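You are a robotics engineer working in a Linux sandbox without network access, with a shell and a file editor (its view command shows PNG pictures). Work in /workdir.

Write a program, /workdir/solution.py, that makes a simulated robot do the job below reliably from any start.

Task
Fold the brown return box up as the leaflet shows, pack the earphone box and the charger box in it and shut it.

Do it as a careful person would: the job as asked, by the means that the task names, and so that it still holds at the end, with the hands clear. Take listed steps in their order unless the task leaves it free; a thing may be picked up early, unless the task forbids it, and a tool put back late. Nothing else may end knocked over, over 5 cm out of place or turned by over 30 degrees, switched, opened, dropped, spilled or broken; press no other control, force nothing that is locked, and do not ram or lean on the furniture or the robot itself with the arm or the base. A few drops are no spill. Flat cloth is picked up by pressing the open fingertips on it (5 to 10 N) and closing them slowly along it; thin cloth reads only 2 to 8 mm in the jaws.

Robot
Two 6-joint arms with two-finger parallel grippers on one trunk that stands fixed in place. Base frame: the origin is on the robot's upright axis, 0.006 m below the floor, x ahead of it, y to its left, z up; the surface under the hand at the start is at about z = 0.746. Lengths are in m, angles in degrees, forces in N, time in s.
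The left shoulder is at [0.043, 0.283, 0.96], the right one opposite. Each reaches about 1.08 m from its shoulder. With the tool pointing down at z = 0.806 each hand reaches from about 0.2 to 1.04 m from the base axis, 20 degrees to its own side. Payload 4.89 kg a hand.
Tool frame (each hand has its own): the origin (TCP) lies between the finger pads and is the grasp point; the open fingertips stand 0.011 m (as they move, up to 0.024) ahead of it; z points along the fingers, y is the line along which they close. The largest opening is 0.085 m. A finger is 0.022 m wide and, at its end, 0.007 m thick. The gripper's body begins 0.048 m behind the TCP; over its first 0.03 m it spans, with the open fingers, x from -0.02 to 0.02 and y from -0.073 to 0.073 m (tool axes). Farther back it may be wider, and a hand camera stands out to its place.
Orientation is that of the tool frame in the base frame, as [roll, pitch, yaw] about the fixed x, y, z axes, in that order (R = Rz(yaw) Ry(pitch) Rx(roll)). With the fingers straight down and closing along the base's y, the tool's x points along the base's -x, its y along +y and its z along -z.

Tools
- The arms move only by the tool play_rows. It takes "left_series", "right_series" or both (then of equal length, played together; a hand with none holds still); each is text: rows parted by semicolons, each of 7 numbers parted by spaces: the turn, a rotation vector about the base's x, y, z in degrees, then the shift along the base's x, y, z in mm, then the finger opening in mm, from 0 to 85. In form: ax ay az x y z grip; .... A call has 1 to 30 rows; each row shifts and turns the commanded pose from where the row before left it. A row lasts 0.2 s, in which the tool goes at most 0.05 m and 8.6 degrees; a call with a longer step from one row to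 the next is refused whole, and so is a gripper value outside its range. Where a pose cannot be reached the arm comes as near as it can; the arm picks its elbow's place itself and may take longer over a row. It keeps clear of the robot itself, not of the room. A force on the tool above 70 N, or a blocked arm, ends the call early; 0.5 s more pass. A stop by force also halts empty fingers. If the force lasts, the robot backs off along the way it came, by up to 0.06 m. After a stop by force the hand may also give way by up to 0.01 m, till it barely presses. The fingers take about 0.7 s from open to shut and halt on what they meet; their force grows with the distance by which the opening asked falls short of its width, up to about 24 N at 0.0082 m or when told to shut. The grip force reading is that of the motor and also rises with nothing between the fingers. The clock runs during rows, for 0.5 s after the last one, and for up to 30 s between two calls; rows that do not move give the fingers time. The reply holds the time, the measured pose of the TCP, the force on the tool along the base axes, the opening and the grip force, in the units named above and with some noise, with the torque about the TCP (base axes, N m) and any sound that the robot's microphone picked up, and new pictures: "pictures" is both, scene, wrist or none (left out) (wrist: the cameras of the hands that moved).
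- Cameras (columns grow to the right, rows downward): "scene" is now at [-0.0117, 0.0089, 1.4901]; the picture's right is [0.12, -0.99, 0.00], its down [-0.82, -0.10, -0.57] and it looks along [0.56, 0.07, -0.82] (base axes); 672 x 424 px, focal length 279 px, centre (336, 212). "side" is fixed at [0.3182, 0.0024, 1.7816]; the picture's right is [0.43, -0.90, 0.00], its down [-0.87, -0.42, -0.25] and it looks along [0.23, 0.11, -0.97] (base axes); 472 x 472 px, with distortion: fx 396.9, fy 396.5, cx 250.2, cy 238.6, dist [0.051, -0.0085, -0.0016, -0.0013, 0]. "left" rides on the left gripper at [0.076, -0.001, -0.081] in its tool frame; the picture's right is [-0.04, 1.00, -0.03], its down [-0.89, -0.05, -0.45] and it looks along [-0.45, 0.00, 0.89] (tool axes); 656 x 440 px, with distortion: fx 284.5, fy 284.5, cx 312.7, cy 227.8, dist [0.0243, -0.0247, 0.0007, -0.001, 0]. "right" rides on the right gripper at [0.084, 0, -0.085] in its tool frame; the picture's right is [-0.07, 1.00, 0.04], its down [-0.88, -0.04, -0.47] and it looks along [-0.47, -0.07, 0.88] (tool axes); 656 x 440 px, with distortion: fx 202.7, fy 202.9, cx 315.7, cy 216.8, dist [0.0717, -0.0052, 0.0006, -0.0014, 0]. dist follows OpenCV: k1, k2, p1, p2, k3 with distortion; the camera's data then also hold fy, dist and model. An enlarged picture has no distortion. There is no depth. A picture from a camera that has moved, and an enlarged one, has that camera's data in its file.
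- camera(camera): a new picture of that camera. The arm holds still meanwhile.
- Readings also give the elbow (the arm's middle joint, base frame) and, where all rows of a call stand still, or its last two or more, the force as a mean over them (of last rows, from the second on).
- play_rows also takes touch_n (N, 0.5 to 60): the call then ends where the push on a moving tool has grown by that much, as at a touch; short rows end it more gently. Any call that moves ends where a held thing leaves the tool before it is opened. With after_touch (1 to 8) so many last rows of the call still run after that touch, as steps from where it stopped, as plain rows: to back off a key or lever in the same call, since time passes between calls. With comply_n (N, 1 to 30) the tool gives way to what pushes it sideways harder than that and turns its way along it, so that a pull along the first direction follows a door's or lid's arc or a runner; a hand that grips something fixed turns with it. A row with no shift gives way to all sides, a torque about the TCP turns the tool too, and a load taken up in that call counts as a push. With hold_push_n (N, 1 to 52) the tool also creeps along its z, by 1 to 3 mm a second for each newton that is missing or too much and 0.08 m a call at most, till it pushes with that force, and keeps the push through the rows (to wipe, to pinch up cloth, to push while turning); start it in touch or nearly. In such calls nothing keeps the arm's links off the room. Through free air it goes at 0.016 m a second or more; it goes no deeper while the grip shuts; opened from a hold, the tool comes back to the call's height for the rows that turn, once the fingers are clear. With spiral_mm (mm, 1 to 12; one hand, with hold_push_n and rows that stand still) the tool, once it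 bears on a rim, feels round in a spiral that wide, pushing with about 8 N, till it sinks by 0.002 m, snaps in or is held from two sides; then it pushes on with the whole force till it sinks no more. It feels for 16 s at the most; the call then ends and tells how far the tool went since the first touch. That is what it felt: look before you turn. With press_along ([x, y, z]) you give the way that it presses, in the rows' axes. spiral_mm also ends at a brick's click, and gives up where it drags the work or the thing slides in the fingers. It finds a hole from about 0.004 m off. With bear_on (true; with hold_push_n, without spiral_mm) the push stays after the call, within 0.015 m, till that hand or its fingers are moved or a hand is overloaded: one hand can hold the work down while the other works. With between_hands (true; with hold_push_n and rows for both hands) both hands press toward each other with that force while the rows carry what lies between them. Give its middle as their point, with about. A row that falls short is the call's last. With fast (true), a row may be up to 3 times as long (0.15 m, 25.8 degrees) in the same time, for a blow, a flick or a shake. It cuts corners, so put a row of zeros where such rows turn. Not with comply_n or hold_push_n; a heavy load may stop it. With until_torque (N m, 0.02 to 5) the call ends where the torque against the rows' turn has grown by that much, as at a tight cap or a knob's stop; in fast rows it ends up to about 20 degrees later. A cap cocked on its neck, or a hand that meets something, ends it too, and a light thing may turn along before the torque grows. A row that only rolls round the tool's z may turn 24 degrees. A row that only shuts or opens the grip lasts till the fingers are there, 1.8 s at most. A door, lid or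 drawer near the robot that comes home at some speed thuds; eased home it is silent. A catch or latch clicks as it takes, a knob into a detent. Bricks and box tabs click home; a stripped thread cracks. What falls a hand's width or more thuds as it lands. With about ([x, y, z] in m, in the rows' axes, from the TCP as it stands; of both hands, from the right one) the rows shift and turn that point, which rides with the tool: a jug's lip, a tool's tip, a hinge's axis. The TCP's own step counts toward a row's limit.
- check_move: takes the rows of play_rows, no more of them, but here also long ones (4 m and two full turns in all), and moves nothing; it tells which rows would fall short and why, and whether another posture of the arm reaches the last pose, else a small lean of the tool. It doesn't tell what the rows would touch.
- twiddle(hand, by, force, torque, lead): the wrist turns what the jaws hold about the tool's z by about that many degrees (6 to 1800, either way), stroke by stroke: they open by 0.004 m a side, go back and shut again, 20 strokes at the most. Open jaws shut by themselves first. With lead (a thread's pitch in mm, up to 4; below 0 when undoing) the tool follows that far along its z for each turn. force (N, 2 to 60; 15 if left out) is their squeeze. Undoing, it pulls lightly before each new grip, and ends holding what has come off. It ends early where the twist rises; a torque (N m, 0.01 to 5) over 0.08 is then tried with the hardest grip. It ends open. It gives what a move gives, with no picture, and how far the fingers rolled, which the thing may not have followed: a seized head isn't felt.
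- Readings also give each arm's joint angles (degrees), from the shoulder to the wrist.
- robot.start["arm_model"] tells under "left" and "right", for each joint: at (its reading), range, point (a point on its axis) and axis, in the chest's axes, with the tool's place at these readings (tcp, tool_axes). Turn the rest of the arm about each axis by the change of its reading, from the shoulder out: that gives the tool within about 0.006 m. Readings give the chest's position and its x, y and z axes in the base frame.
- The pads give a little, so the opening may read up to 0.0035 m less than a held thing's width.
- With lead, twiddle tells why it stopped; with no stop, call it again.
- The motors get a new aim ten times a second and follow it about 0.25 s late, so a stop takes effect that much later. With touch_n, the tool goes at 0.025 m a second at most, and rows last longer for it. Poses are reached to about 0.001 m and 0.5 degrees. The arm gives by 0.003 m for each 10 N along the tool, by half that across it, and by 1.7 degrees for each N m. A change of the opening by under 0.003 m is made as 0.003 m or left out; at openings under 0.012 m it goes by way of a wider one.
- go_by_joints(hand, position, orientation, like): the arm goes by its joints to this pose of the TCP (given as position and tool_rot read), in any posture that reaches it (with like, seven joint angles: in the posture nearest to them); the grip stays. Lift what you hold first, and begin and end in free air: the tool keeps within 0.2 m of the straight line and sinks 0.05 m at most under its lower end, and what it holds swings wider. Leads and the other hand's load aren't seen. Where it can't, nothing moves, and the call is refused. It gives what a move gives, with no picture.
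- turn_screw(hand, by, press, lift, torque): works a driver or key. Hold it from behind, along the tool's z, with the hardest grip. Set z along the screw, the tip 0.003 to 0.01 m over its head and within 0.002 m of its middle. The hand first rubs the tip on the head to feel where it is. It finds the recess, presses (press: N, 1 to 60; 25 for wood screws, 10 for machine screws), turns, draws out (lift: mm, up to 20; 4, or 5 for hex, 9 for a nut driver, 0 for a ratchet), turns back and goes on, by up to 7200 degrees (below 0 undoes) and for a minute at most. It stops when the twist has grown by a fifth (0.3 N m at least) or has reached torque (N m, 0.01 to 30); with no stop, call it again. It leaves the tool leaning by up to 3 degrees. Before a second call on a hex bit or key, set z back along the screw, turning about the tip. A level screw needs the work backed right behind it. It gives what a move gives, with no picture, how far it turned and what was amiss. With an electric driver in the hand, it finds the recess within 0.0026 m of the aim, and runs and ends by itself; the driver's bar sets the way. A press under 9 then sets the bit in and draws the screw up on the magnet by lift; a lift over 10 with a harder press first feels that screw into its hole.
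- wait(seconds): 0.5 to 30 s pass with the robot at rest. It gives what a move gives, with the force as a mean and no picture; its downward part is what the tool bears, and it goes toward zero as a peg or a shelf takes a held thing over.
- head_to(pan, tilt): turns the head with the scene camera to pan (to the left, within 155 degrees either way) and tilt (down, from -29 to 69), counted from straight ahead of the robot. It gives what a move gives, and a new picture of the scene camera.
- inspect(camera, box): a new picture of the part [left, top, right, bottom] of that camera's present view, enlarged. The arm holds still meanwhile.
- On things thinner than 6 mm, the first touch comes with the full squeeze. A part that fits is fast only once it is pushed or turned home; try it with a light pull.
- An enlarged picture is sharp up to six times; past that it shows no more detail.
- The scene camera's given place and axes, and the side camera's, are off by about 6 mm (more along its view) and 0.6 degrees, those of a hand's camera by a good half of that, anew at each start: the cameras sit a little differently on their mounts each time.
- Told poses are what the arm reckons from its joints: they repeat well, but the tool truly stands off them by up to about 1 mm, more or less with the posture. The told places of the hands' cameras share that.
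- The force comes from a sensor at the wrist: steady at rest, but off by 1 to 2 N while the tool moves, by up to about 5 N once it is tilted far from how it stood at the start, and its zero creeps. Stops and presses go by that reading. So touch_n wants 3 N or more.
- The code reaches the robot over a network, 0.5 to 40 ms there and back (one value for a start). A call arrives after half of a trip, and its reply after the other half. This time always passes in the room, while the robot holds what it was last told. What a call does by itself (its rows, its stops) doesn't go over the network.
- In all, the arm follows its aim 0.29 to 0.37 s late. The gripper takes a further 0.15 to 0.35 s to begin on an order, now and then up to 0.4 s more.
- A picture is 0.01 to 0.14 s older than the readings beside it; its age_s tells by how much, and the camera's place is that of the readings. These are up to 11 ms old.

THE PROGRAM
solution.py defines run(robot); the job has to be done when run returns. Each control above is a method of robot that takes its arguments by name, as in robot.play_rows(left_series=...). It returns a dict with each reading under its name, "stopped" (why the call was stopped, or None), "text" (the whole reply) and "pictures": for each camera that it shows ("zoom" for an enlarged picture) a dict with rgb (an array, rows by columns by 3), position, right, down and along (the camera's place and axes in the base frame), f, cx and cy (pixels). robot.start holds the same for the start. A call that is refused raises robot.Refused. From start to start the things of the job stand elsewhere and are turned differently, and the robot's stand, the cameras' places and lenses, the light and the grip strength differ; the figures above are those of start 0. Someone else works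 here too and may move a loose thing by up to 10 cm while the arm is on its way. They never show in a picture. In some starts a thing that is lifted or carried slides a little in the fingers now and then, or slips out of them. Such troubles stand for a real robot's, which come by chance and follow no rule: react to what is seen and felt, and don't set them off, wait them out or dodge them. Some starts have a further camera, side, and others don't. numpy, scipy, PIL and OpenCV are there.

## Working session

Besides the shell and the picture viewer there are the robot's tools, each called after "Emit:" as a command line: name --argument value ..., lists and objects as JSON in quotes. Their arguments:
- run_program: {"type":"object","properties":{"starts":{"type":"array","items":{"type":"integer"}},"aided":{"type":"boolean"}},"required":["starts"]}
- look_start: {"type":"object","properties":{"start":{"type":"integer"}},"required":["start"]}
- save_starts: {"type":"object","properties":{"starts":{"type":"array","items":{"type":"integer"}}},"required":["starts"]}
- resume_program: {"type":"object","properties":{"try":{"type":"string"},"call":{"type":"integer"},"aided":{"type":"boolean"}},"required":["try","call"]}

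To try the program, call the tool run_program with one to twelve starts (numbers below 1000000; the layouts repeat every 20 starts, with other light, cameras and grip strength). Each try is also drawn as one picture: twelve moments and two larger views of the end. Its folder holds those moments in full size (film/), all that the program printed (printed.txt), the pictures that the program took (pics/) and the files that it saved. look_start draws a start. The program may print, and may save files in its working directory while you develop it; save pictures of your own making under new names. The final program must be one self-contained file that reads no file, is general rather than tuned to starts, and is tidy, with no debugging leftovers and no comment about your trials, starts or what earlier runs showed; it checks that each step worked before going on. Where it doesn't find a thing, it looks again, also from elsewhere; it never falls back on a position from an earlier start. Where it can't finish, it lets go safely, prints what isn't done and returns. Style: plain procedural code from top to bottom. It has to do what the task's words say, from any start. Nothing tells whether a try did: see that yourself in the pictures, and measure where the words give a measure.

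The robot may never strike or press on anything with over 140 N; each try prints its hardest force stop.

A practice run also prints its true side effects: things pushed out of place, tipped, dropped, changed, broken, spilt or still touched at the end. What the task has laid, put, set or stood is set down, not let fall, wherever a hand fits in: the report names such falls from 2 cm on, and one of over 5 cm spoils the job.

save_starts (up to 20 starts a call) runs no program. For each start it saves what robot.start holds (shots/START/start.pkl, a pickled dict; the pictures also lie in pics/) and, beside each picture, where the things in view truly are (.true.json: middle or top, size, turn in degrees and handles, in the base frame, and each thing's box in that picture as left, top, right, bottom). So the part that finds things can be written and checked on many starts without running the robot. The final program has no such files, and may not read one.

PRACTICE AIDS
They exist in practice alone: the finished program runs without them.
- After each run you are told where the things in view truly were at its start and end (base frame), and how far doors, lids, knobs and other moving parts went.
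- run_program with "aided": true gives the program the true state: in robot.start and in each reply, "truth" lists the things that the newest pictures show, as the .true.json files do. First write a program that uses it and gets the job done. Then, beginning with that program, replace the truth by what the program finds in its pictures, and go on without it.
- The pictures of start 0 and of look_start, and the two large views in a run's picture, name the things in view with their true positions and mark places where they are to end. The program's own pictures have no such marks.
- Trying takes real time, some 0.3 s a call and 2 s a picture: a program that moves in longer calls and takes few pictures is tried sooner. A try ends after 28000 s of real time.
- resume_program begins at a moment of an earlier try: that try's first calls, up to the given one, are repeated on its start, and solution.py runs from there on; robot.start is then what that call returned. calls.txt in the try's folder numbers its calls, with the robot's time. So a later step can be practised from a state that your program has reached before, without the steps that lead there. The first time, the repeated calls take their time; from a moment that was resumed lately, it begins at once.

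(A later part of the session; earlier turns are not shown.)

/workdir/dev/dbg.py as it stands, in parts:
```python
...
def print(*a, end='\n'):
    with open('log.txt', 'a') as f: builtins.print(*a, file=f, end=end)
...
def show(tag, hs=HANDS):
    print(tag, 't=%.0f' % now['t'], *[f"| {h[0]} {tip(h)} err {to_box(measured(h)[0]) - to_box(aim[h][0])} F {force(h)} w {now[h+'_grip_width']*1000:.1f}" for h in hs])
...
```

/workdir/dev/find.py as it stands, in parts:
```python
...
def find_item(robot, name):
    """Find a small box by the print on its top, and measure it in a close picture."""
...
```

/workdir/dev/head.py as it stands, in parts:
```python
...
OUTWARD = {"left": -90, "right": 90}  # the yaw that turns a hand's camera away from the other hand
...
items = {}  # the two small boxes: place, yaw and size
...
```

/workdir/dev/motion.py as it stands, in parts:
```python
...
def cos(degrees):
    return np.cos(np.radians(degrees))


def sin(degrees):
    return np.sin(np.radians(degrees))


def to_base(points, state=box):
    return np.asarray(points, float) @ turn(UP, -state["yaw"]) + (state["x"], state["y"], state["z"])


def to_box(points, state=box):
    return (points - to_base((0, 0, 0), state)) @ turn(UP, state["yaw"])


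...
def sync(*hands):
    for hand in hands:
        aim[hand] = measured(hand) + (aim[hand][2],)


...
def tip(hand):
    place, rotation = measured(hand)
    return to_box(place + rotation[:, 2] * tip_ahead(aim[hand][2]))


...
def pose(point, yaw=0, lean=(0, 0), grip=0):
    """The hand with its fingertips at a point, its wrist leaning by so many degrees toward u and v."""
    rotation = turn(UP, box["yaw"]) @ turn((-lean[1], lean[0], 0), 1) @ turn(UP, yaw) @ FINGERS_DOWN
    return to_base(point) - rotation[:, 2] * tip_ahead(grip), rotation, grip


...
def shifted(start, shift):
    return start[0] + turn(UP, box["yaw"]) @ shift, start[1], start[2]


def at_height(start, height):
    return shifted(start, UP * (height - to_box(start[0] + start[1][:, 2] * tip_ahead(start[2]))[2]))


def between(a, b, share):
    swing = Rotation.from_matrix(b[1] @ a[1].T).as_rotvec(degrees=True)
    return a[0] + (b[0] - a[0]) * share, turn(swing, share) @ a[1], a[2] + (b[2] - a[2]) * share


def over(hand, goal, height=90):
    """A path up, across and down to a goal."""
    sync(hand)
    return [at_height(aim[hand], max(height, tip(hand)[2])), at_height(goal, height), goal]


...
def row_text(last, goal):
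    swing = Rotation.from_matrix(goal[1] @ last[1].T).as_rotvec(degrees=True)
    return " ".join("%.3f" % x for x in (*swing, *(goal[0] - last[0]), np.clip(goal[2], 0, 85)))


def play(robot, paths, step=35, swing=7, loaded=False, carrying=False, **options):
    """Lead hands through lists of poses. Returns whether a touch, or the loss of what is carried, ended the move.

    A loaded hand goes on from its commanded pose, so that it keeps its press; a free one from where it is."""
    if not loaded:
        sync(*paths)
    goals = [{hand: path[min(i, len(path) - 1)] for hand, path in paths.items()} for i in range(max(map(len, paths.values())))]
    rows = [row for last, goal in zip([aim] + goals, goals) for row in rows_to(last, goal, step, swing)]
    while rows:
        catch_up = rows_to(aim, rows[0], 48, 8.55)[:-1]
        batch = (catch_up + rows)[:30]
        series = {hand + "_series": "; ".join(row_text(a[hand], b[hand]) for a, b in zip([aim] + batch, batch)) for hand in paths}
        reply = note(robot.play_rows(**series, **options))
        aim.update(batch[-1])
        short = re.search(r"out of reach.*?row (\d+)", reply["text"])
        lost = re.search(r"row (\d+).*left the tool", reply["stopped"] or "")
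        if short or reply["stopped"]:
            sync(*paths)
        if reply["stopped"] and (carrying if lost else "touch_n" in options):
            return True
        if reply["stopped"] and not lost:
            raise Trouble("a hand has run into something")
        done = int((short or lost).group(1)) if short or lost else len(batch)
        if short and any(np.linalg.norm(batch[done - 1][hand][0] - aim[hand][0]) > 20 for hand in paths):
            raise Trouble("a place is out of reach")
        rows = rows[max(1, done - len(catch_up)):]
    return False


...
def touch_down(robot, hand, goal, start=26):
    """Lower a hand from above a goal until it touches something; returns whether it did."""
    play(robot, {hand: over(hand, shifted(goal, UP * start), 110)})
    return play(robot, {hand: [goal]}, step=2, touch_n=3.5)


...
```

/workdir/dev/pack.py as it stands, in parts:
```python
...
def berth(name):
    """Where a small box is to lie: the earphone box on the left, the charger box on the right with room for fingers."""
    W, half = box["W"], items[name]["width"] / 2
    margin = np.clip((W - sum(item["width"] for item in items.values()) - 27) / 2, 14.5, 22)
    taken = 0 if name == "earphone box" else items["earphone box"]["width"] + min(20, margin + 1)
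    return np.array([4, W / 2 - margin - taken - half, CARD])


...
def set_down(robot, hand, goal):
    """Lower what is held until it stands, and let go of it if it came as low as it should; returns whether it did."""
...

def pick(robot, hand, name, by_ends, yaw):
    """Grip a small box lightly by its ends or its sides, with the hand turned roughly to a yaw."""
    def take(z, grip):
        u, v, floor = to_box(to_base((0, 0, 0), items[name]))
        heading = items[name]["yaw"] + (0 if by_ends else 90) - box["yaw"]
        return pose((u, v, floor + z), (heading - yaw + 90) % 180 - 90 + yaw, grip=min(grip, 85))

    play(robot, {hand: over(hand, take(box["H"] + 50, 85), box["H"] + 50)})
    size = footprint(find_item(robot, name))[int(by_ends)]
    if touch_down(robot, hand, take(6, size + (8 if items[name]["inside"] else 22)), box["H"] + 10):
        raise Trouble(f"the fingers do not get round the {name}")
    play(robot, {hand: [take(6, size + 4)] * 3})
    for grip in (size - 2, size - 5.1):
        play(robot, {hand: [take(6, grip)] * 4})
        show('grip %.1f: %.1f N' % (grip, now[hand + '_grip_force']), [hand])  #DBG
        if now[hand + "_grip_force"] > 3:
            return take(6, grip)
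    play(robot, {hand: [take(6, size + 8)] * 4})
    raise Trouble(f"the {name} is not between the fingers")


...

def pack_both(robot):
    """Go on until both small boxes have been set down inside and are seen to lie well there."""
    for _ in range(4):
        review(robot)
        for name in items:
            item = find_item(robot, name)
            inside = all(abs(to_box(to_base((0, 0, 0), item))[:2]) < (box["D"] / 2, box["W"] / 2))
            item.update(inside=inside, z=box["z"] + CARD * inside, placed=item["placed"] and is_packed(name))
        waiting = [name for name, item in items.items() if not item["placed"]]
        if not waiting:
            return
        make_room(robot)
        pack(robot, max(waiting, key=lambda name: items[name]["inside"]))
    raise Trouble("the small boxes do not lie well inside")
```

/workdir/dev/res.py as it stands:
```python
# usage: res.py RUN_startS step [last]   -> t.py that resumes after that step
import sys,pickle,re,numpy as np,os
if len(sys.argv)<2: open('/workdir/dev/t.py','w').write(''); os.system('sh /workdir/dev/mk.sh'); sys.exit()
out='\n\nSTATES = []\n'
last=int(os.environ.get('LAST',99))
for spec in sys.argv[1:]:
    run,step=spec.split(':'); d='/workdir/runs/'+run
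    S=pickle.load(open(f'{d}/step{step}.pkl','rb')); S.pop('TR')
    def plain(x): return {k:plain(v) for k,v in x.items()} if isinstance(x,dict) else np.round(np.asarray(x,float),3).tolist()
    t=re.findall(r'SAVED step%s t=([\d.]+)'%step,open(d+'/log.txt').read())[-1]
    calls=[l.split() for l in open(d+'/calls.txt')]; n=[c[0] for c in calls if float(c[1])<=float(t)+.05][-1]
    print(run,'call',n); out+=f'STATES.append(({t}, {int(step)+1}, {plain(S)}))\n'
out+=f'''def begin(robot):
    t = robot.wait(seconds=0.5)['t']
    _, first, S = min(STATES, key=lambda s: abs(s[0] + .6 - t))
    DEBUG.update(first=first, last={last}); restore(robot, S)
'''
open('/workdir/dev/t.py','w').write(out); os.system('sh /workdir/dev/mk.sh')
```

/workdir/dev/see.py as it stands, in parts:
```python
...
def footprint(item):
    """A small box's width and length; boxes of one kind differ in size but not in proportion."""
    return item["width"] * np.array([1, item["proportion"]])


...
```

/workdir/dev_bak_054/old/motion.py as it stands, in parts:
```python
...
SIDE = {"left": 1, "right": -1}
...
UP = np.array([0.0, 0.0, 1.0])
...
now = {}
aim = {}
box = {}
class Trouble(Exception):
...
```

```bash
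cd /workdir && cat dev/fold.py
```

```text
# ---------------------------------------------------------------- folding the tray

def press(robot, hand, point, lean, push):
    """Pin the box with shut fingertips; the push stays until that hand is moved again."""
    if not touch_down(robot, hand, pose(point - 3 * UP, OUTWARD[hand], lean), 36) or tip(hand)[2] > point[2] + 13:
        raise Trouble("the box is not under the fingertips")
    back = (aim[hand][0] - (0.07 * push, 0, 0),) + aim[hand][1:]  # a pressing arm bends forward
    play(robot, {hand: [aim[hand]] + [back] * 5}, step=0.7, hold_push_n=push, bear_on=True, press_along=DOWN)


def hold(robot, hand, u, v):
    """Pin the box at a place, with the other hand out of the way, and see where it has come to lie."""
    stand_back(robot, [OTHER[hand]])
    press(robot, hand, (u, v, 0), (0, 26 * SIDE[hand]), 30)
    view = locate(robot)
    if force(hand)[2] < 15 or np.linalg.norm(tip(hand)[:2] - (u, v)) > 10:
        raise Trouble("the box has moved away")
    return view


def follow(holder):
    """The pinned box goes along with the fingertips that pin it."""
    shift = measured(holder)[0] - now["hands then"][holder]
    now["hands then"][holder] += shift
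    box.update(x=box["x"] + shift[0], y=box["y"] + shift[1])


def beside(hand, hinge, out, reach, z, lean=(0, 0)):
    """The shut hand, flat side first, at a reach out from a crease."""
    return pose((*np.add(hinge, np.multiply(out, reach)), z), OUTWARD[hand] if out[0] else 0, lean)


def lift_edge(robot, hand, hinge, out, length, squeeze=13, angle=64):
    """Raise a flat panel: bear on its cut edge toward the crease and lead it up round an arc."""
    place = lambda radius, z: beside(hand, hinge, out, radius + 6, z)
    touch_down(robot, hand, place(length + 7, -4), 30)
    lowest = (-1.7, 0.3, -0.7)[now["slips"] % 3]  # a fingertip that is too low catches on the rim of the mat or table
    floor = max(tip(hand)[2] - 0.9, lowest)
    if floor > 1:
        raise Trouble("something lies in the fingers' way")
    approach = place(length + 7, floor + CARD), place(length + 1, floor + CARD), place(length + 1, floor)
    play(robot, {hand: [goal for goal in approach for _ in range(2)]})
    radius = length - 3.5
    for _ in range(4):
        play(robot, {hand: [place(radius, floor)] * 3}, step=3, loaded=True)
        missing = squeeze - force(hand)[:2] @ out
        if missing < 1.5:
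            break
        radius -= min(3, missing / 3.2)
    show('squeeze %.1f floor %.1f' % (radius - length, floor), [hand])  #DBG
    play(robot, {hand: [place(radius * cos(a), floor + radius * sin(a)) for a in np.linspace(0, angle, 24)]}, loaded=True)
    show('arc', [hand])  #DBG
    raised = np.linalg.norm(force(hand)) > 4
    play(robot, {hand: [place(radius * cos(angle), length + 12)]}, step=5, loaded=True)
    follow(OTHER[hand])
    now["slips"] = 0 if raised else now["slips"] + 1
    if not raised:
        raise Trouble("the edge has slipped off the fingertip")


def crease(robot, hand, hinge, out, length, angle, lean=20):
    """Get behind a raised panel and bend it far over, since it springs back by about half."""
    place = lambda reach, z: beside(hand, hinge, out, reach, z, np.multiply(out, lean))
    radius = length - 12

    def behind(a):
        off = CARD / 2 + 6 * abs(sin(a + lean))
        return place(radius * cos(a) + off * sin(a), CARD / 2 + radius * sin(a) - off * cos(a))

    low = 2 + 6 * sin(lean)  # so that the edge meets the finger's smooth back
    play(robot, {hand: over(hand, place(length + 18, low), max(tip(hand)[2], length + 12))}, step=25)
    play(robot, {hand: [place(length - 3, low)] + [behind(a) for a in np.linspace(30, angle, 16)]}, step=8)
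    dwell(robot, hand, 9)
    play(robot, {hand: [behind(a) for a in np.linspace(angle, 60, 10)] + [place(length + 10, length + 10)]}, step=10, loaded=True)


def fold_panel(robot, hand, name, hinge, out, length, angle, rest, lean=20):
    """Fold one free panel up while the other hand pins the box, and see that it stays near its rest angle."""
    try:
        if box.get(name, 0) < 20:
            lift_edge(robot, hand, hinge, out, length)
        crease(robot, hand, hinge, out, length, angle, lean)
    finally:
        read_crease(review(robot, [rest, {name: 35}, {name: 0}]), name)
    if box[name] < rest[name] - 22:
        raise Trouble(f"the {name} does not stay up")


def fold_sides(robot):
    """Fold both side walls up, first the one beside which the fingers have more room."""
    W, H = box["W"], box["H"]
    room = lambda hand, u: min(35, gap_to_items(to_base((u, SIDE[hand] * (W / 2 + H + 20), 0)))) - abs(u) / 20
    while any(box.get(hand + " side", 0) < 70 for hand in HANDS):
        make_room(robot)
        spots = [(hand, u) for hand in HANDS if box.get(hand + " side", 0) < 70 for u in range(-45, 46, 15)]
        hand, u = max(spots, key=lambda spot: room(*spot))
        s = SIDE[hand]
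        hold(robot, OTHER[hand], u, -s * (W / 2 - 60))
        rest = {hand + " side": 92, hand + " front ear": -42, hand + " back ear": -42}
        fold_panel(robot, hand, hand + " side", (u, s * W / 2), (0, s), H, 169, rest)


def sweep_ear(robot, hand, end):
    """Sweep the ear at one end of a standing side round its crease and far into the box."""
    s = SIDE[hand]
    hinge = np.array([end * (box["D"] / 2 - 3.3), s * (box["W"] / 2 + 2)])

    def behind(a, z=27, clear=0):
        off = CARD / 2 + 11 * abs(cos(a)) + 6 * abs(sin(a)) + clear
        spot = hinge + 42 * np.array([end * cos(a), -s * sin(a)]) + off * np.array([end * sin(a), s * cos(a)])
        return pose((*spot, z), OUTWARD[hand], (0, 12 * s))

    play(robot, {hand: over(hand, behind(-70, clear=4), 85)})
    play(robot, {hand: [behind(a) for a in range(-70, 161, 10)] + [behind(160)] * 6}, step=10)
    play(robot, {hand: [behind(145), behind(130), behind(115), behind(115, z=85)]}, step=10)


def set_side(robot, hand, lean):
    """Pinch a standing side, so that it takes the fingers' outward lean."""
    play(robot, {hand: over(hand, at_side(hand, 44, lean), 100) + [at_side(hand, 0, lean)] * 7 + [at_side(hand, 36, lean)] * 5})


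def fold_ears(robot):
    """Fold the two ears of each side in, and see from above that they stay."""
    for hand, s in SIDE.items():
        ears = {f"{hand} back ear": 1, f"{hand} front ear": -1}
        if all(box[name] > 65 for name in ears):
            continue
        hold(robot, OTHER[hand], 0, -s * (box["W"] / 2 - 60))
        before = to_base((0, 0, 0))
        set_side(robot, hand, 4)  # the ears of a side that leans inward scrape on the flat walls
        for end in ears.values():
            sweep_ear(robot, hand, end)
        review(robot, [dict.fromkeys(ears, 85), dict.fromkeys(ears, -42)])
        if np.linalg.norm(to_box(before)) > 8:
            box.update({name: min(box[name], 60) for name in ears})
            raise Trouble("the box has slid while its ears were folded")
        set_side(robot, hand, 0)
        review(robot, [{hand + " side": 90}])
        view = from_above(robot, OTHER[hand], to_base((0, -s * 150, 0)), box["yaw"] + OUTWARD[OTHER[hand]])
        if min([read_crease(view, name, (-40, 0, 40)) for name in ears]) <= 65:
            raise Trouble(f"an ear of the {hand} side still stands out")


def at_front(hand, depth, z, lean, grip=0):
    """The hand with its inner fingertip at a depth behind the front crease, leaning toward the robot."""
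    middle = (depth - grip / 2 * cos(lean) - box["D"] / 2, 30 * SIDE[hand], z - grip / 2 * sin(lean))
    return pose(middle, OUTWARD[hand], (-lean, 0), grip)


def bend_front(robot, hand):
    """Stand the front wall up by its raised inner wall; then, from farther out, bend the inner wall over."""
    H = box["H"]

    def swing(first, last, count=14):
        return [at_front(hand, -(H + r) * cos(a) - 7, (H + r) * sin(a), 30) for r, a in np.linspace(first, last, count)]

    play(robot, {hand: over(hand, at_front(hand, -2 * H - 22, 3, 15), max(tip(hand)[2], H + 25))}, step=25)
    truth(robot, 'lifted')  #DBG
    play(robot, {hand: [at_front(hand, -2 * H - 8, 3, 18), at_front(hand, -H - 28, 6, 30)]}, step=6)
    show('under', [hand]); truth(robot)  #DBG
    play(robot, {hand: swing((18, 8), (13, 95))}, step=12, loaded=True)
    show('pass 1', [hand]); truth(robot)  #DBG
    play(robot, {hand: swing((13, 95), (13, 35), 7) + swing((31, 35), (31, 92))}, step=12)
    show('pass 2', [hand]); truth(robot)  #DBG
    for _ in range(3):  # the inner wall may catch on the ears until its creases have softened
        for point in (7, H + 29, 30), (16, H + 19, 22), (20, H + 9, 18), (23, H + 1, 14), (25, H - 7, 10), (26, H - 16, 5):
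            play(robot, {hand: [at_front(hand, *point)] * 3}, step=5, swing=4, loaded=True)
            show('bent', [hand]); truth(robot)  #DBG
            resistance = np.linalg.norm(force(hand))
            if resistance > 13:
                break
        else:
            break
    away = [(26, H + 8, 12), (25, H + 20, 20), (0, H + 40, 30), (-60, H + 45, 40)]
    play(robot, {hand: [at_front(hand, *point) for point in away]}, step=12, loaded=True)
    truth(robot, 'released')  #DBG
    if resistance < 2.5:
        raise Trouble("the inner wall has slipped off the fingertip")


def roll_front(robot, hand):
    """With one open finger stand the front wall up, and with the other roll the inner wall down inside it."""
    H = box["H"]

    def straddle(depth, z):
        return at_front(hand, depth + 85 * cos(46), z + 85 * sin(46), 46, 85)

    def jaws(a):
        radius = np.interp(a, (140, 155), (H - 15, H - 6))
        depth = 4.5 + radius * sin(a) - CARD / 2 * cos(a)
        z = H + 4.5 + radius * cos(a) + CARD / 2 * sin(a)
        lean = np.interp(a, (50, 65, 90, 130, 160), (48, 43, 30, 15, 0))
        return at_front(hand, depth, max(z, 14), lean, (depth + 1.5) / cos(lean))

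    play(robot, {hand: over(hand, straddle(-100, 80), 110) + [straddle(-100, 80)] * 3}, step=25)
    upright = [straddle((9 - H) * cos(a) - 1, (H - 9) * sin(a)) for a in range(40, 91, 5)]
    play(robot, {hand: [straddle(-45, 22)] + upright}, step=10)
    show('upright'); truth(robot)  #DBG
    play(robot, {hand: [between(aim[hand], jaws(50), k) for k in (0.2, 0.4, 0.6, 0.8, 1, 1, 1)]}, loaded=True)
    stages = (50, 80, 100, 120, 140, 155, 175)
    for first, last in zip(stages, stages[1:]):
        play(robot, {hand: [jaws(a) for a in range(first + 5, last + 1, 5)] + [jaws(last)] * 3}, step=6, loaded=True)
    show('rolled'); truth(robot)  #DBG


def lock_front(robot, hand):
    """Guide the inner wall between the jaws while the other hand presses its tabs into their slots."""
    D, H = box["D"], box["H"]
    other = OTHER[hand]
    s = SIDE[other]
    top = lambda z: pose((8.5 - D / 2, s * (box["W"] / 2 - 40), z), OUTWARD[other], (0, 26 * s))
    gap = lambda grip: at_front(hand, 3.2 + grip / 2, 14, 0, grip)
    play(robot, {hand: [gap(0)] * 4}, loaded=True)
    if now[hand + "_grip_width"] < 0.016:
        play(robot, {other: over(other, top(H + 20), H + 40)})
        play(robot, {other: [top(H)]}, step=2, touch_n=4)
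        for push in (28, 34, 40):
            if now["clicks"] < 2:
                play(robot, {other: [aim[other]] * 5}, hold_push_n=push, press_along=DOWN, bear_on=True)
            for grip in (14, 10.7, 0, 14):
                if now["clicks"] < 2:
                    play(robot, {hand: [gap(grip)] * 4}, loaded=True)
                    print('  lock', push, grip, end='')  #DBG
    if now["clicks"]:
        play(robot, {hand: [gap(22)] * 2}, loaded=True)
        play(robot, {other: [aim[other]] * 6}, hold_push_n=38, press_along=DOWN, loaded=True)
        play(robot, {hand: [gap(30)] * 3 + [shifted(gap(30), UP * (H + 20))], other: [top(H + 40)]})
    else:
        play(robot, {other: [top(H + 50)]})
        play(robot, {hand: [gap(85)] * 4 + [at_front(hand, 40, H + 35, 30, 85), at_front(hand, -40, H + 80, 46, 85)]}, step=10)


def review_front(robot):
    """See how far the front wall, the wall top and the inner wall are folded."""
    shapes = ((90, 90, 90), (48, 40, 35), (46, 4, 66), (32, 4, 50), (18, 2, 65), (8, 0, 48), (0, 0, 28), (0, 0, 0))
    review(robot, [dict(zip(("front wall", "wall top", "inner wall"), angles)) for angles in shapes])


def fold_front(robot):
    """Fold the front wall up and bend its two upper creases."""
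    D, H = box["D"], box["H"]
    make_room(robot)
    hold(robot, "right", D / 2 - 22, 18)
    try:
        if box.get("inner wall", 0) < 15:
            lift_edge(robot, "left", (-D / 2 - H - 6.5, 0), (-1, 0), span("inner wall"), 14, 66)
        bend_front(robot, "left")
    finally:
        review_front(robot)
    if box["front wall"] < 30:
        raise Trouble("the front wall does not stay up")


def fold_inner_wall(robot):
    """Roll the inner wall down over the front ears until its tabs click into the base."""
    if box["front wall"] < 30:
        fold_front(robot)
    now["clicks"] = 0
    make_room(robot)
    hold(robot, "right", box["D"] / 2 - 22, 18)
    try:
        roll_front(robot, "left")
        lock_front(robot, "left")
    finally:
        review_front(robot)
    if not now["clicks"] or box["front wall"] < 75:
        raise Trouble("the inner wall's tabs do not hold")
```

```bash
cd /workdir && cat > solution.py <<'EOF'
import numpy as np, re
from scipy.spatial.transform import Rotation as R
def run(robot):
    r = robot.wait(seconds=0.5)
    f = open('log.txt','w')
    for hand, s in (('left',1),('right',-1)):
        p = np.array(r[hand+'_position'])*1000
        for x, y in ((255,280),(255,340),(255,400),(290,330),(290,400),(320,400),(330,460),(360,460)):
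            line = ''
            for h, lean in [(0,0)] + [(h, 25) for h in range(-120, 61, 30)]:
                h *= s
                rot = R.from_rotvec(np.array([-np.sin(np.radians(h)), np.cos(np.radians(h)), 0])*lean, degrees=True) * R.from_euler('z', h, degrees=True)
                v = rot.as_rotvec(degrees=True)
                d = np.array([x, y*s, 760]) - p
                t = robot.check_move(**{hand+'_series': f'{v[0]} {v[1]} {v[2]} {d[0]} {d[1]} {860-p[2]} 85; 0 0 0 0 0 -100 85'})['text']
                m = re.findall(r'short by (\d+\.\d+) m', t)
                line += ' %5s%s' % (m[-1] if m else '.', '*' if 'row 1' in t else ' ')
            print(hand, x, y, line, file=f)
EOF
```

```text
(no output)
```

Emit:
resume_program --try "054_start6849" --call 295

```text
start 6849: the program ran to its end; ended at 728 s after 129 calls; force stops 0; side effects: none; picture: runs/056_start6849/film.png
truly, at the start (base frame, m): brown return box middle [0.483, -0.076, 0.739], turned -116.0 degrees; earphone box middle [0.348, 0.297, 0.747], turned -93.0 degrees; brown return box inside top [0.485, -0.076, 0.74], turned -116.0 degrees; charger box middle [0.462, -0.283, 0.746], turned 43.0 degrees; leaflet middle [0.799, 0.22, 0.87], turned -71.0 degrees; brown return box right lid wing middle [0.611, -0.255, 0.739], turned to 0.0 degrees (shut 90.0, open 0.0); teal t-shirt middle [0.61, -0.598, 0.777], its own corners (two of the hem, then the upper outer ends) [[0.597, -0.564, 0.743], [0.584, -0.588, 0.743], [0.63, -0.671, 0.742], [0.54, -0.501, 0.742]], the middle of its top edge [0.637, -0.543, 0.744], 19% lying open; brown return box right back ear middle [0.52, -0.223, 0.739], turned to 0.0 degrees (shut 90.0, open 0.0); returns basket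 middle [0.605, -0.593, 0.758], turned -88.0 degrees; brown return box lid flap middle [0.733, -0.196, 0.739], turned to 0.0 degrees (shut 90.0, open 0.0); brown return box lid middle [0.654, -0.158, 0.739], turned to -0.0 degrees (shut 90.0, open 0.0); brown return box left side middle [0.534, 0.03, 0.739], turned to -0.0 degrees (shut 90.0, open 0.0); brown return box left front ear middle [0.446, 0.072, 0.739], turned to -0.0 degrees (shut 90.0, open 0.0); brown return box right side middle [0.433, -0.181, 0.739], turned to -0.0 degrees (shut 90.0, open 0.0); brown return box back wall middle [0.571, -0.118, 0.739], turned to -0.0 degrees (shut 90.0, open 0.0); brown return box left back ear middle [0.621, -0.012, 0.739], turned to 0.0 degrees (shut 90.0, open 0.0)
truly, at the end (base frame, m): brown return box middle [0.452, -0.049, 0.739], turned -98.0 degrees; earphone box middle [0.285, 0.324, 0.747], turned -92.0 degrees; brown return box inside top [0.454, -0.049, 0.74], turned -98.0 degrees; charger box middle [0.462, -0.283, 0.746], turned 43.0 degrees; green plug middle [0.442, 0.505, 0.742], turned -124.0 degrees; green lead middle [0.358, 0.619, 0.74]; brown return box right side middle [0.439, -0.139, 0.765], turned to 90.0 degrees (shut 90.0, open 0.0); teal t-shirt middle [0.61, -0.598, 0.777], its own corners (two of the hem, then the upper outer ends) [[0.597, -0.564, 0.743], [0.584, -0.588, 0.743], [0.63, -0.671, 0.742], [0.54, -0.501, 0.742]], the middle of its top edge [0.637, -0.543, 0.744], 19% lying open; green plug middle [0.505, 0.635, 0.742], turned -119.0 degrees; returns basket middle [0.605, -0.593, 0.758], turned -88.0 degrees; brown return box right front ear middle [0.377, -0.099, 0.765], turned to 89.6 degrees (shut 90.0, open 0.0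); brown return box right back ear middle [0.512, -0.12, 0.765], turned to 86.2 degrees (shut 90.0, open 0.0); brown return box right lid wing middle [0.626, -0.156, 0.78], turned to 103.1 degrees (shut 90.0, open 0.0); black plug middle [0.41, 0.726, 0.742], turned -144.0 degrees; brown return box wall top middle [0.385, -0.039, 0.791], turned to 93.9 degrees (shut 90.0, open 0.0); black plug middle [0.493, 0.713, 0.742], turned -82.0 degrees
truly, parts that move: brown return box right lid wing turns from 90 (shut) to 0 (open) degrees: 0 at the start, 0 to 103.1 on the way, 103.1 at the end; brown return box right back ear turns from 90 (shut) to 0 (open) degrees: 0 at the start, 0 to 86.2 on the way, 86.2 at the end; brown return box lid flap turns from 90 (shut) to 0 (open) degrees: 0 at the start, 0 to 0 on the way, 0 at the end; brown return box lid turns from 90 (shut) to 0 (open) degrees: -0 at the start, -0 to -0 on the way, -0 at the end; brown return box left side turns from 90 (shut) to 0 (open) degrees: -0 at the start, -0 to -0 on the way, -0 at the end; brown return box left front ear turns from 90 (shut) to 0 (open) degrees: -0 at the start, -0 to -0 on the way, -0 at the end; brown return box right side turns from 90 (shut) to 0 (open) degrees: -0 at the start, -0 to 90 on the way, 90 at the end; brown return box back wall turns from 90 (shut) to 0 (open) degrees: -0 at the start, -0 to -0 on the way, -0 at the end
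```

```bash
cd /workdir && cp final_054.py solution.py; cut -c1-420 runs/056_start6849/log.txt
```

```text
left 255 280  0.073  0.048      .      .      .      .      .  0.039 
left 255 340  0.022*  0.02* 0.048      .      .      .      .  0.096 
left 255 400  0.016*  0.04* 0.006* 0.034      .      .      .   0.01*
left 290 330  0.065  0.095      .      .      .      .      .      . 
left 290 400  0.084  0.024* 0.074      .      .      .      .      . 
left 320 400  0.045   0.01*     .      .      .      .      .      . 
left 330 460  0.008  0.018* 0.036      .      .      .      .      . 
left 360 460      .  0.101      .      .      .      .      .      . 
right 255 280  0.075  0.044      .      .      .      .      .  0.042 
right 255 340  0.025* 0.018* 0.045      .      .      .      .    0.1 
right 255 400  0.017* 0.039* 0.006* 0.031      .      .      .  0.012*
right 290 330  0.066  0.091      .      .      .      .      .      . 
right 290 400  0.084  0.023* 0.071      .      .      .      .      . 
right 320 400  0.045   0.01*     .      .      .      .      .      . 
right 330 460  0.009  0.017* 0.031      .      .      .      .      . 
right 360 460      .  0.101      .      .      .      .      .      . 
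```

```bash
cd /workdir && cat dev/sub.py && python3 - <<'EOF'
import sys; sys.path.insert(0,'dev')
s=open('dev/pack.py').read()
a=s.index('def pick('); b=s.index('def pack_both(')
new='''def round_item(name, by_ends, yaw, lean, z, grip):
    """The hand with its jaws at a small box's ends or sides, turned roughly to a yaw and leaning away from its camera."""
    u, v, floor = to_box(to_base((0, 0, 0), items[name]))
    heading = (items[name]["yaw"] + 90 * by_ends - box["yaw"] - yaw) % 180 - 90 + yaw
    return pose((u, v, floor + z + lean / 12), heading, (lean * cos(heading), lean * sin(heading)), min(grip, 85))


def pick(robot, hand, name, by_ends, yaw, lean=0):
    """Measure a small box from just above it, and grip it lightly."""
    take = lambda z, grip: round_item(name, by_ends, yaw, lean, z, grip)
    play(robot, {hand: over(hand, take(box["H"] + 50, 85), box["H"] + 50)})
    size = footprint(find_item(robot, name))[int(by_ends)]
    if not in_reach(robot, hand, take(6, size)):
        raise Trouble(f"the {name} lies out of reach")
    if touch_down(robot, hand, take(6, size + (8 if items[name]["inside"] else 22)), box["H"] + 10):
        raise Trouble(f"the fingers do not get round the {name}")
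    play(robot, {hand: [take(6, size + 4)] * 3})
    for grip in (size - 2, size - 5.1):
        play(robot, {hand: [take(6, grip)] * 4})
        show('grip %.1f: %.1f N' % (grip, now[hand + '_grip_force']), [hand])  #DBG
        if now[hand + "_grip_force"] > 3:
            return take(6, grip)
    play(robot, {hand: [take(6, size + 8)] * 4})
    raise Trouble(f"the {name} is not between the fingers")


def carry(robot, hand, name, start, path, goal):
    """Take a gripped box along a path and set it down at a goal, or else where it came from."""
    try:
        slipped = play(robot, {hand: path}, step=20, carrying=True)
    except (Trouble, robot.Refused):
        set_down(robot, hand, at_height(aim[hand], 6))
        raise
    if slipped:
        raise Trouble(f"the {name} has slipped out of the fingers")
    if not set_down(robot, hand, goal):
        play(robot, {hand: path[::-1]}, step=20, carrying=True)
        set_down(robot, hand, start)
        raise Trouble(f"the {name} does not go down in its place")


def bring_nearer(robot, hand, name):
    """Fetch a small box out from under the shoulder, where only a hand whose wrist leans ahead gets at it."""
    item, heading = items[name], -10 * SIDE[hand]
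    start = pick(robot, hand, name, abs(sin(item["yaw"] - heading)) < 0.6, heading - box["yaw"], 25)
    place = to_box(to_base((0, 0, 0), items[name])) * (1, 1, 0)
    away = np.linalg.norm(place)
    shift = -place / away * min(100, away - box["W"] / 2 - 120)
    goal = shifted(start, shift)
    carry(robot, hand, name, start, [at_height(start, 22), at_height(goal, 22)], goal)
    x, y, _ = to_base(place + shift)
    items[name].update(x=x, y=y)


def pack(robot, name):
    """Carry the earphone box in by its ends or the charger box by its sides, low over the table."""
    W, H = box["W"], box["H"]
    hand = "left" if to_box(to_base((0, 0, 0), items[name]))[1] > 0 else "right"
    by_ends = name == "earphone box"
    yaw = OUTWARD[hand] if by_ends else 0
    if not in_reach(robot, hand, round_item(name, by_ends, 0.6 * yaw, 0, 0, 85)):
        bring_nearer(robot, hand, name)
    start = pick(robot, hand, name, by_ends, 0.6 * yaw)
    goal = pose(berth(name) + 6 * UP, yaw, grip=start[2])
    away = np.linalg.norm((goal[0] - start[0])[:2])
    near = between(start, goal, max(0, 1 - (W / 2 + 90) / away) * (abs(tip(hand)[0]) < box["D"] / 2 + H))
    path = [at_height(start, 22), at_height(near, 22), at_height(near, H + 24), at_height(goal, H + 24)]
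    carry(robot, hand, name, start, path, goal)
    x, y, z = to_base(berth(name))
    items[name].update(x=x, y=y, z=z, placed=True)


'''
open('dev/pack.py','w').write(s[:a]+new+s[b:])
m=open('dev/motion.py').read()
m=m.replace('''def play(robot, paths,''','''def in_reach(robot, hand, goal):
    sync(hand)
    return "fall short" not in robot.check_move(**{hand + "_series": row_text(aim[hand], goal)})["text"]


def play(robot, paths,''')
open('dev/motion.py','w').write(m)
EOF
python3 dev/res.py; sed -n '/^def viewpoints/,/^def /p' dev/find.py dev/see.py
```

```text
def sub(f,*pairs):
    f='/workdir/dev/'+f; s=open(f).read()
    for a,b in pairs:
        assert a in s,(f,a); s=s.replace(a,b)
    open(f,'w').write(s)
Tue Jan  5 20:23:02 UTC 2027
def viewpoints(robot, state, corners):
    """Pictures in which to seek a thing, ever farther afield, each with the middle and radius of the search."""
    yield close_up(robot, corners, 35), state, 25
    yield close_up(robot, corners, 120), state, 120
    stand_back(robot)
    middle = dict(state, x=560, y=0)
    yield close_up(robot, to_base([(0, 0, 0)], middle), 450), middle, 520
    for hand in HANDS:
        near = dict(state, x=np.clip(state["x"], 380, 700), y=np.clip(state["y"] * SIDE[hand], -100, 500) * SIDE[hand])
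        for spot in (near, dict(middle, y=300 * SIDE[hand])):
            yield from_above(robot, hand, to_base((0, 0, 0), spot), OUTWARD[hand]), spot, 300


def fit_carton(view, state, radius):
```

Emit:
run_program --starts '[6849,9379]'

```text
start 6849: the program ran to its end; ended at 869 s after 358 calls; force stops 0; side effects: none; picture: runs/057_start6849/film.png
truly, at the start (base frame, m): brown return box middle [0.483, -0.076, 0.739], turned -116.0 degrees; earphone box middle [0.348, 0.297, 0.747], turned -93.0 degrees; brown return box inside top [0.485, -0.076, 0.74], turned -116.0 degrees; charger box middle [0.462, -0.283, 0.746], turned 43.0 degrees; leaflet middle [0.799, 0.22, 0.87], turned -71.0 degrees; brown return box right lid wing middle [0.611, -0.255, 0.739], turned to 0.0 degrees (shut 90.0, open 0.0); teal t-shirt middle [0.61, -0.598, 0.777], its own corners (two of the hem, then the upper outer ends) [[0.597, -0.564, 0.743], [0.584, -0.588, 0.743], [0.63, -0.671, 0.742], [0.54, -0.501, 0.742]], the middle of its top edge [0.637, -0.543, 0.744], 19% lying open; brown return box right back ear middle [0.52, -0.223, 0.739], turned to 0.0 degrees (shut 90.0, open 0.0); returns basket middle [0.605, -0.593, 0.758], turned -88.0 degrees; brown return box lid flap middle [0.733, -0.196, 0.739], turned to 0.0 degrees (shut 90.0, open 0.0); brown return box lid middle [0.654, -0.158, 0.739], turned to -0.0 degrees (shut 90.0, open 0.0); brown return box left side middle [0.534, 0.03, 0.739], turned to -0.0 degrees (shut 90.0, open 0.0); brown return box left front ear middle [0.446, 0.072, 0.739], turned to -0.0 degrees (shut 90.0, open 0.0); brown return box right side middle [0.433, -0.181, 0.739], turned to -0.0 degrees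 (shut 90.0, open 0.0); brown return box back wall middle [0.571, -0.118, 0.739], turned to -0.0 degrees (shut 90.0, open 0.0); brown return box left back ear middle [0.621, -0.012, 0.739], turned to 0.0 degrees (shut 90.0, open 0.0)
truly, at the end (base frame, m): brown return box middle [0.44, -0.048, 0.739], turned -98.0 degrees; earphone box middle [0.449, -0.005, 0.75], turned -97.0 degrees; brown return box inside top [0.442, -0.048, 0.74], turned -98.0 degrees; charger box middle [0.44, -0.075, 0.749], turned 83.0 degrees; green plug middle [0.442, 0.505, 0.742], turned -124.0 degrees; green lead middle [0.358, 0.619, 0.74]; brown return box right side middle [0.428, -0.138, 0.765], turned to 90.0 degrees (shut 90.0, open 0.0); brown return box right lid wing middle [0.433, -0.13, 0.772], turned to 102.3 degrees (shut 90.0, open 0.0); teal t-shirt middle [0.61, -0.598, 0.777], its own corners (two of the hem, then the upper outer ends) [[0.597, -0.564, 0.743], [0.584, -0.588, 0.743], [0.63, -0.671, 0.742], [0.54, -0.501, 0.742]], the middle of its top edge [0.637, -0.543, 0.744], 19% lying open; green plug middle [0.505, 0.635, 0.742], turned -119.0 degrees; returns basket middle [0.605, -0.593, 0.758], turned -88.0 degrees; brown return box right back ear middle [0.499, -0.118, 0.765], turned to 89.5 degrees (shut 90.0, open 0.0); brown return box right front ear middle [0.365, -0.098, 0.765], turned to 89.6 degrees (shut 90.0, open 0.0); brown return box lid middle [0.447, -0.049, 0.791], turned to 92.8 degrees (shut 90.0, open 0.0); black plug middle [0.41, 0.726, 0.742], turned -144.0 degrees; brown return box wall top middle [0.373, -0.039, 0.791], turned to 94.0 degrees (shut 90.0, open 0.0)
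truly, parts that move: brown return box right lid wing turns from 90 (shut) to 0 (open) degrees: 0 at the start, 0 to 172 on the way, 102.3 at the end; brown return box right back ear turns from 90 (shut) to 0 (open) degrees: 0 at the start, -77 to 160.6 on the way, 89.5 at the end; brown return box lid flap turns from 90 (shut) to 0 (open) degrees: 0 at the start, 0 to 110.7 on the way, 87 at the end; brown return box lid turns from 90 (shut) to 0 (open) degrees: -0 at the start, -0.3 to 92.8 on the way, 92.8 at the end; brown return box left side turns from 90 (shut) to 0 (open) degrees: -0 at the start, -0 to 159.8 on the way, 90 at the end; brown return box left front ear turns from 90 (shut) to 0 (open) degrees: -0 at the start, -75 to 157.1 on the way, 89.6 at the end; brown return box right side turns from 90 (shut) to 0 (open) degrees: -0 at the start, -0 to 160.5 on the way, 90 at the end; brown return box back wall turns from 90 (shut) to 0 (open) degrees: -0 at the start, -0.5 to 90.5 on the way, 87.7 at the end

start 9379: the program ran to its end; ended at 899 s after 368 calls; force stops 0; side effects: none; picture: runs/057_start9379/film.png
truly, at the start (base frame, m): brown return box middle [0.48, -0.02, 0.739], turned -102.0 degrees; earphone box middle [0.492, 0.275, 0.747], turned 111.0 degrees; brown return box inside top [0.482, -0.021, 0.74], turned -102.0 degrees; charger box middle [0.413, -0.307, 0.746], turned -137.0 degrees; leaflet middle [0.912, 0.141, 0.87], turned -82.0 degrees; brown return box right lid wing middle [0.663, -0.158, 0.739], turned to 0.0 degrees (shut 90.0, open 0.0); brown return box right back ear middle [0.56, -0.148, 0.739], turned to 0.0 degrees (shut 90.0, open 0.0); brown return box lid middle [0.68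, -0.063, 0.739], turned to 0.0 degrees (shut 90.0, open 0.0); brown return box back wall middle [0.583, -0.042, 0.739], turned to -0.0 degrees (shut 90.0, open 0.0); brown return box right side middle [0.458, -0.126, 0.739], turned to -0.0 degrees (shut 90.0, open 0.0); brown return box lid flap middle [0.773, -0.082, 0.739], turned to 0.0 degrees (shut 90.0, open 0.0); brown return box left back ear middle [0.605, 0.064, 0.739], turned to 0.0 degrees (shut 90.0, open 0.0); brown return box left lid wing middle [0.704, 0.032, 0.739], turned to 0.0 degrees (shut 90.0, open 0.0); green plug middle [0.519, 0.512, 0.742], turned -92.0 degrees; brown return box left side middle [0.503, 0.086, 0.739], turned to -0.0 degrees (shut 90.0, open 0.0); brown return box right front ear middle [0.357, -0.105, 0.739], turned to -0.0 degrees (shut 90.0, open 0.0)
truly, at the end (base frame, m): brown return box middle [0.446, -0.04, 0.739], turned -91.0 degrees; earphone box middle [0.449, -0.003, 0.75], turned 90.0 degrees; brown return box inside top [0.448, -0.04, 0.74], turned -91.0 degrees; charger box middle [0.45, -0.072, 0.749], turned -90.0 degrees; green lead middle [0.402, 0.546, 0.74]; green plug middle [0.519, 0.512, 0.742], turned -92.0 degrees; green plug middle [0.539, 0.598, 0.742], turned -76.0 degrees; brown return box right side middle [0.445, -0.122, 0.765], turned to 89.7 degrees (shut 90.0, open 0.0); brown return box right lid wing middle [0.449, -0.113, 0.772], turned to 102.4 degrees (shut 90.0, open 0.0); brown return box right front ear middle [0.37, -0.093, 0.765], turned to 89.6 degrees (shut 90.0, open 0.0); black lead middle [0.44, 0.685, 0.74]; brown return box right back ear middle [0.52, -0.093, 0.765], turned to 89.5 degrees (shut 90.0, open 0.0);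 black plug middle [0.572, 0.66, 0.742], turned -74.0 degrees; brown return box wall top middle [0.37, -0.039, 0.791], turned to 93.7 degrees (shut 90.0, open 0.0); teal t-shirt middle [0.642, -0.653, 0.777], its own corners (two of the hem, then the upper outer ends) [[0.631, -0.619, 0.743], [0.617, -0.642, 0.743], [0.658, -0.727, 0.743], [0.578, -0.552, 0.742]], the middle of its top edge [0.673, -0.6, 0.745], 19% lying open; brown return box lid middle [0.453, -0.04, 0.792], turned to 92.2 degrees (shut 90.0, open 0.0)
truly, parts that move: brown return box right lid wing turns from 90 (shut) to 0 (open) degrees: 0 at the start, 0 to 172 on the way, 102.4 at the end; brown return box right back ear turns from 90 (shut) to 0 (open) degrees: 0 at the start, -75.6 to 160.6 on the way, 89.5 at the end; brown return box lid turns from 90 (shut) to 0 (open) degrees: 0 at the start, -0.6 to 92.2 on the way, 92.2 at the end; brown return box back wall turns from 90 (shut) to 0 (open) degrees: -0 at the start, -0.4 to 90.5 on the way, 87.6 at the end; brown return box right side turns from 90 (shut) to 0 (open) degrees: -0 at the start, -0 to 160 on the way, 89.7 at the end; brown return box lid flap turns from 90 (shut) to 0 (open) degrees: 0 at the start, 0 to 112.1 on the way, 87.5 at the end; brown return box left back ear turns from 90 (shut) to 0 (open) degrees: 0 at the start, -75.5 to 162 on the way, 89.5 at the end; brown return box left lid wing turns from 90 (shut) to 0 (open) degrees: 0 at the start, 0 to 172 on the way, 95.4 at the end
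```

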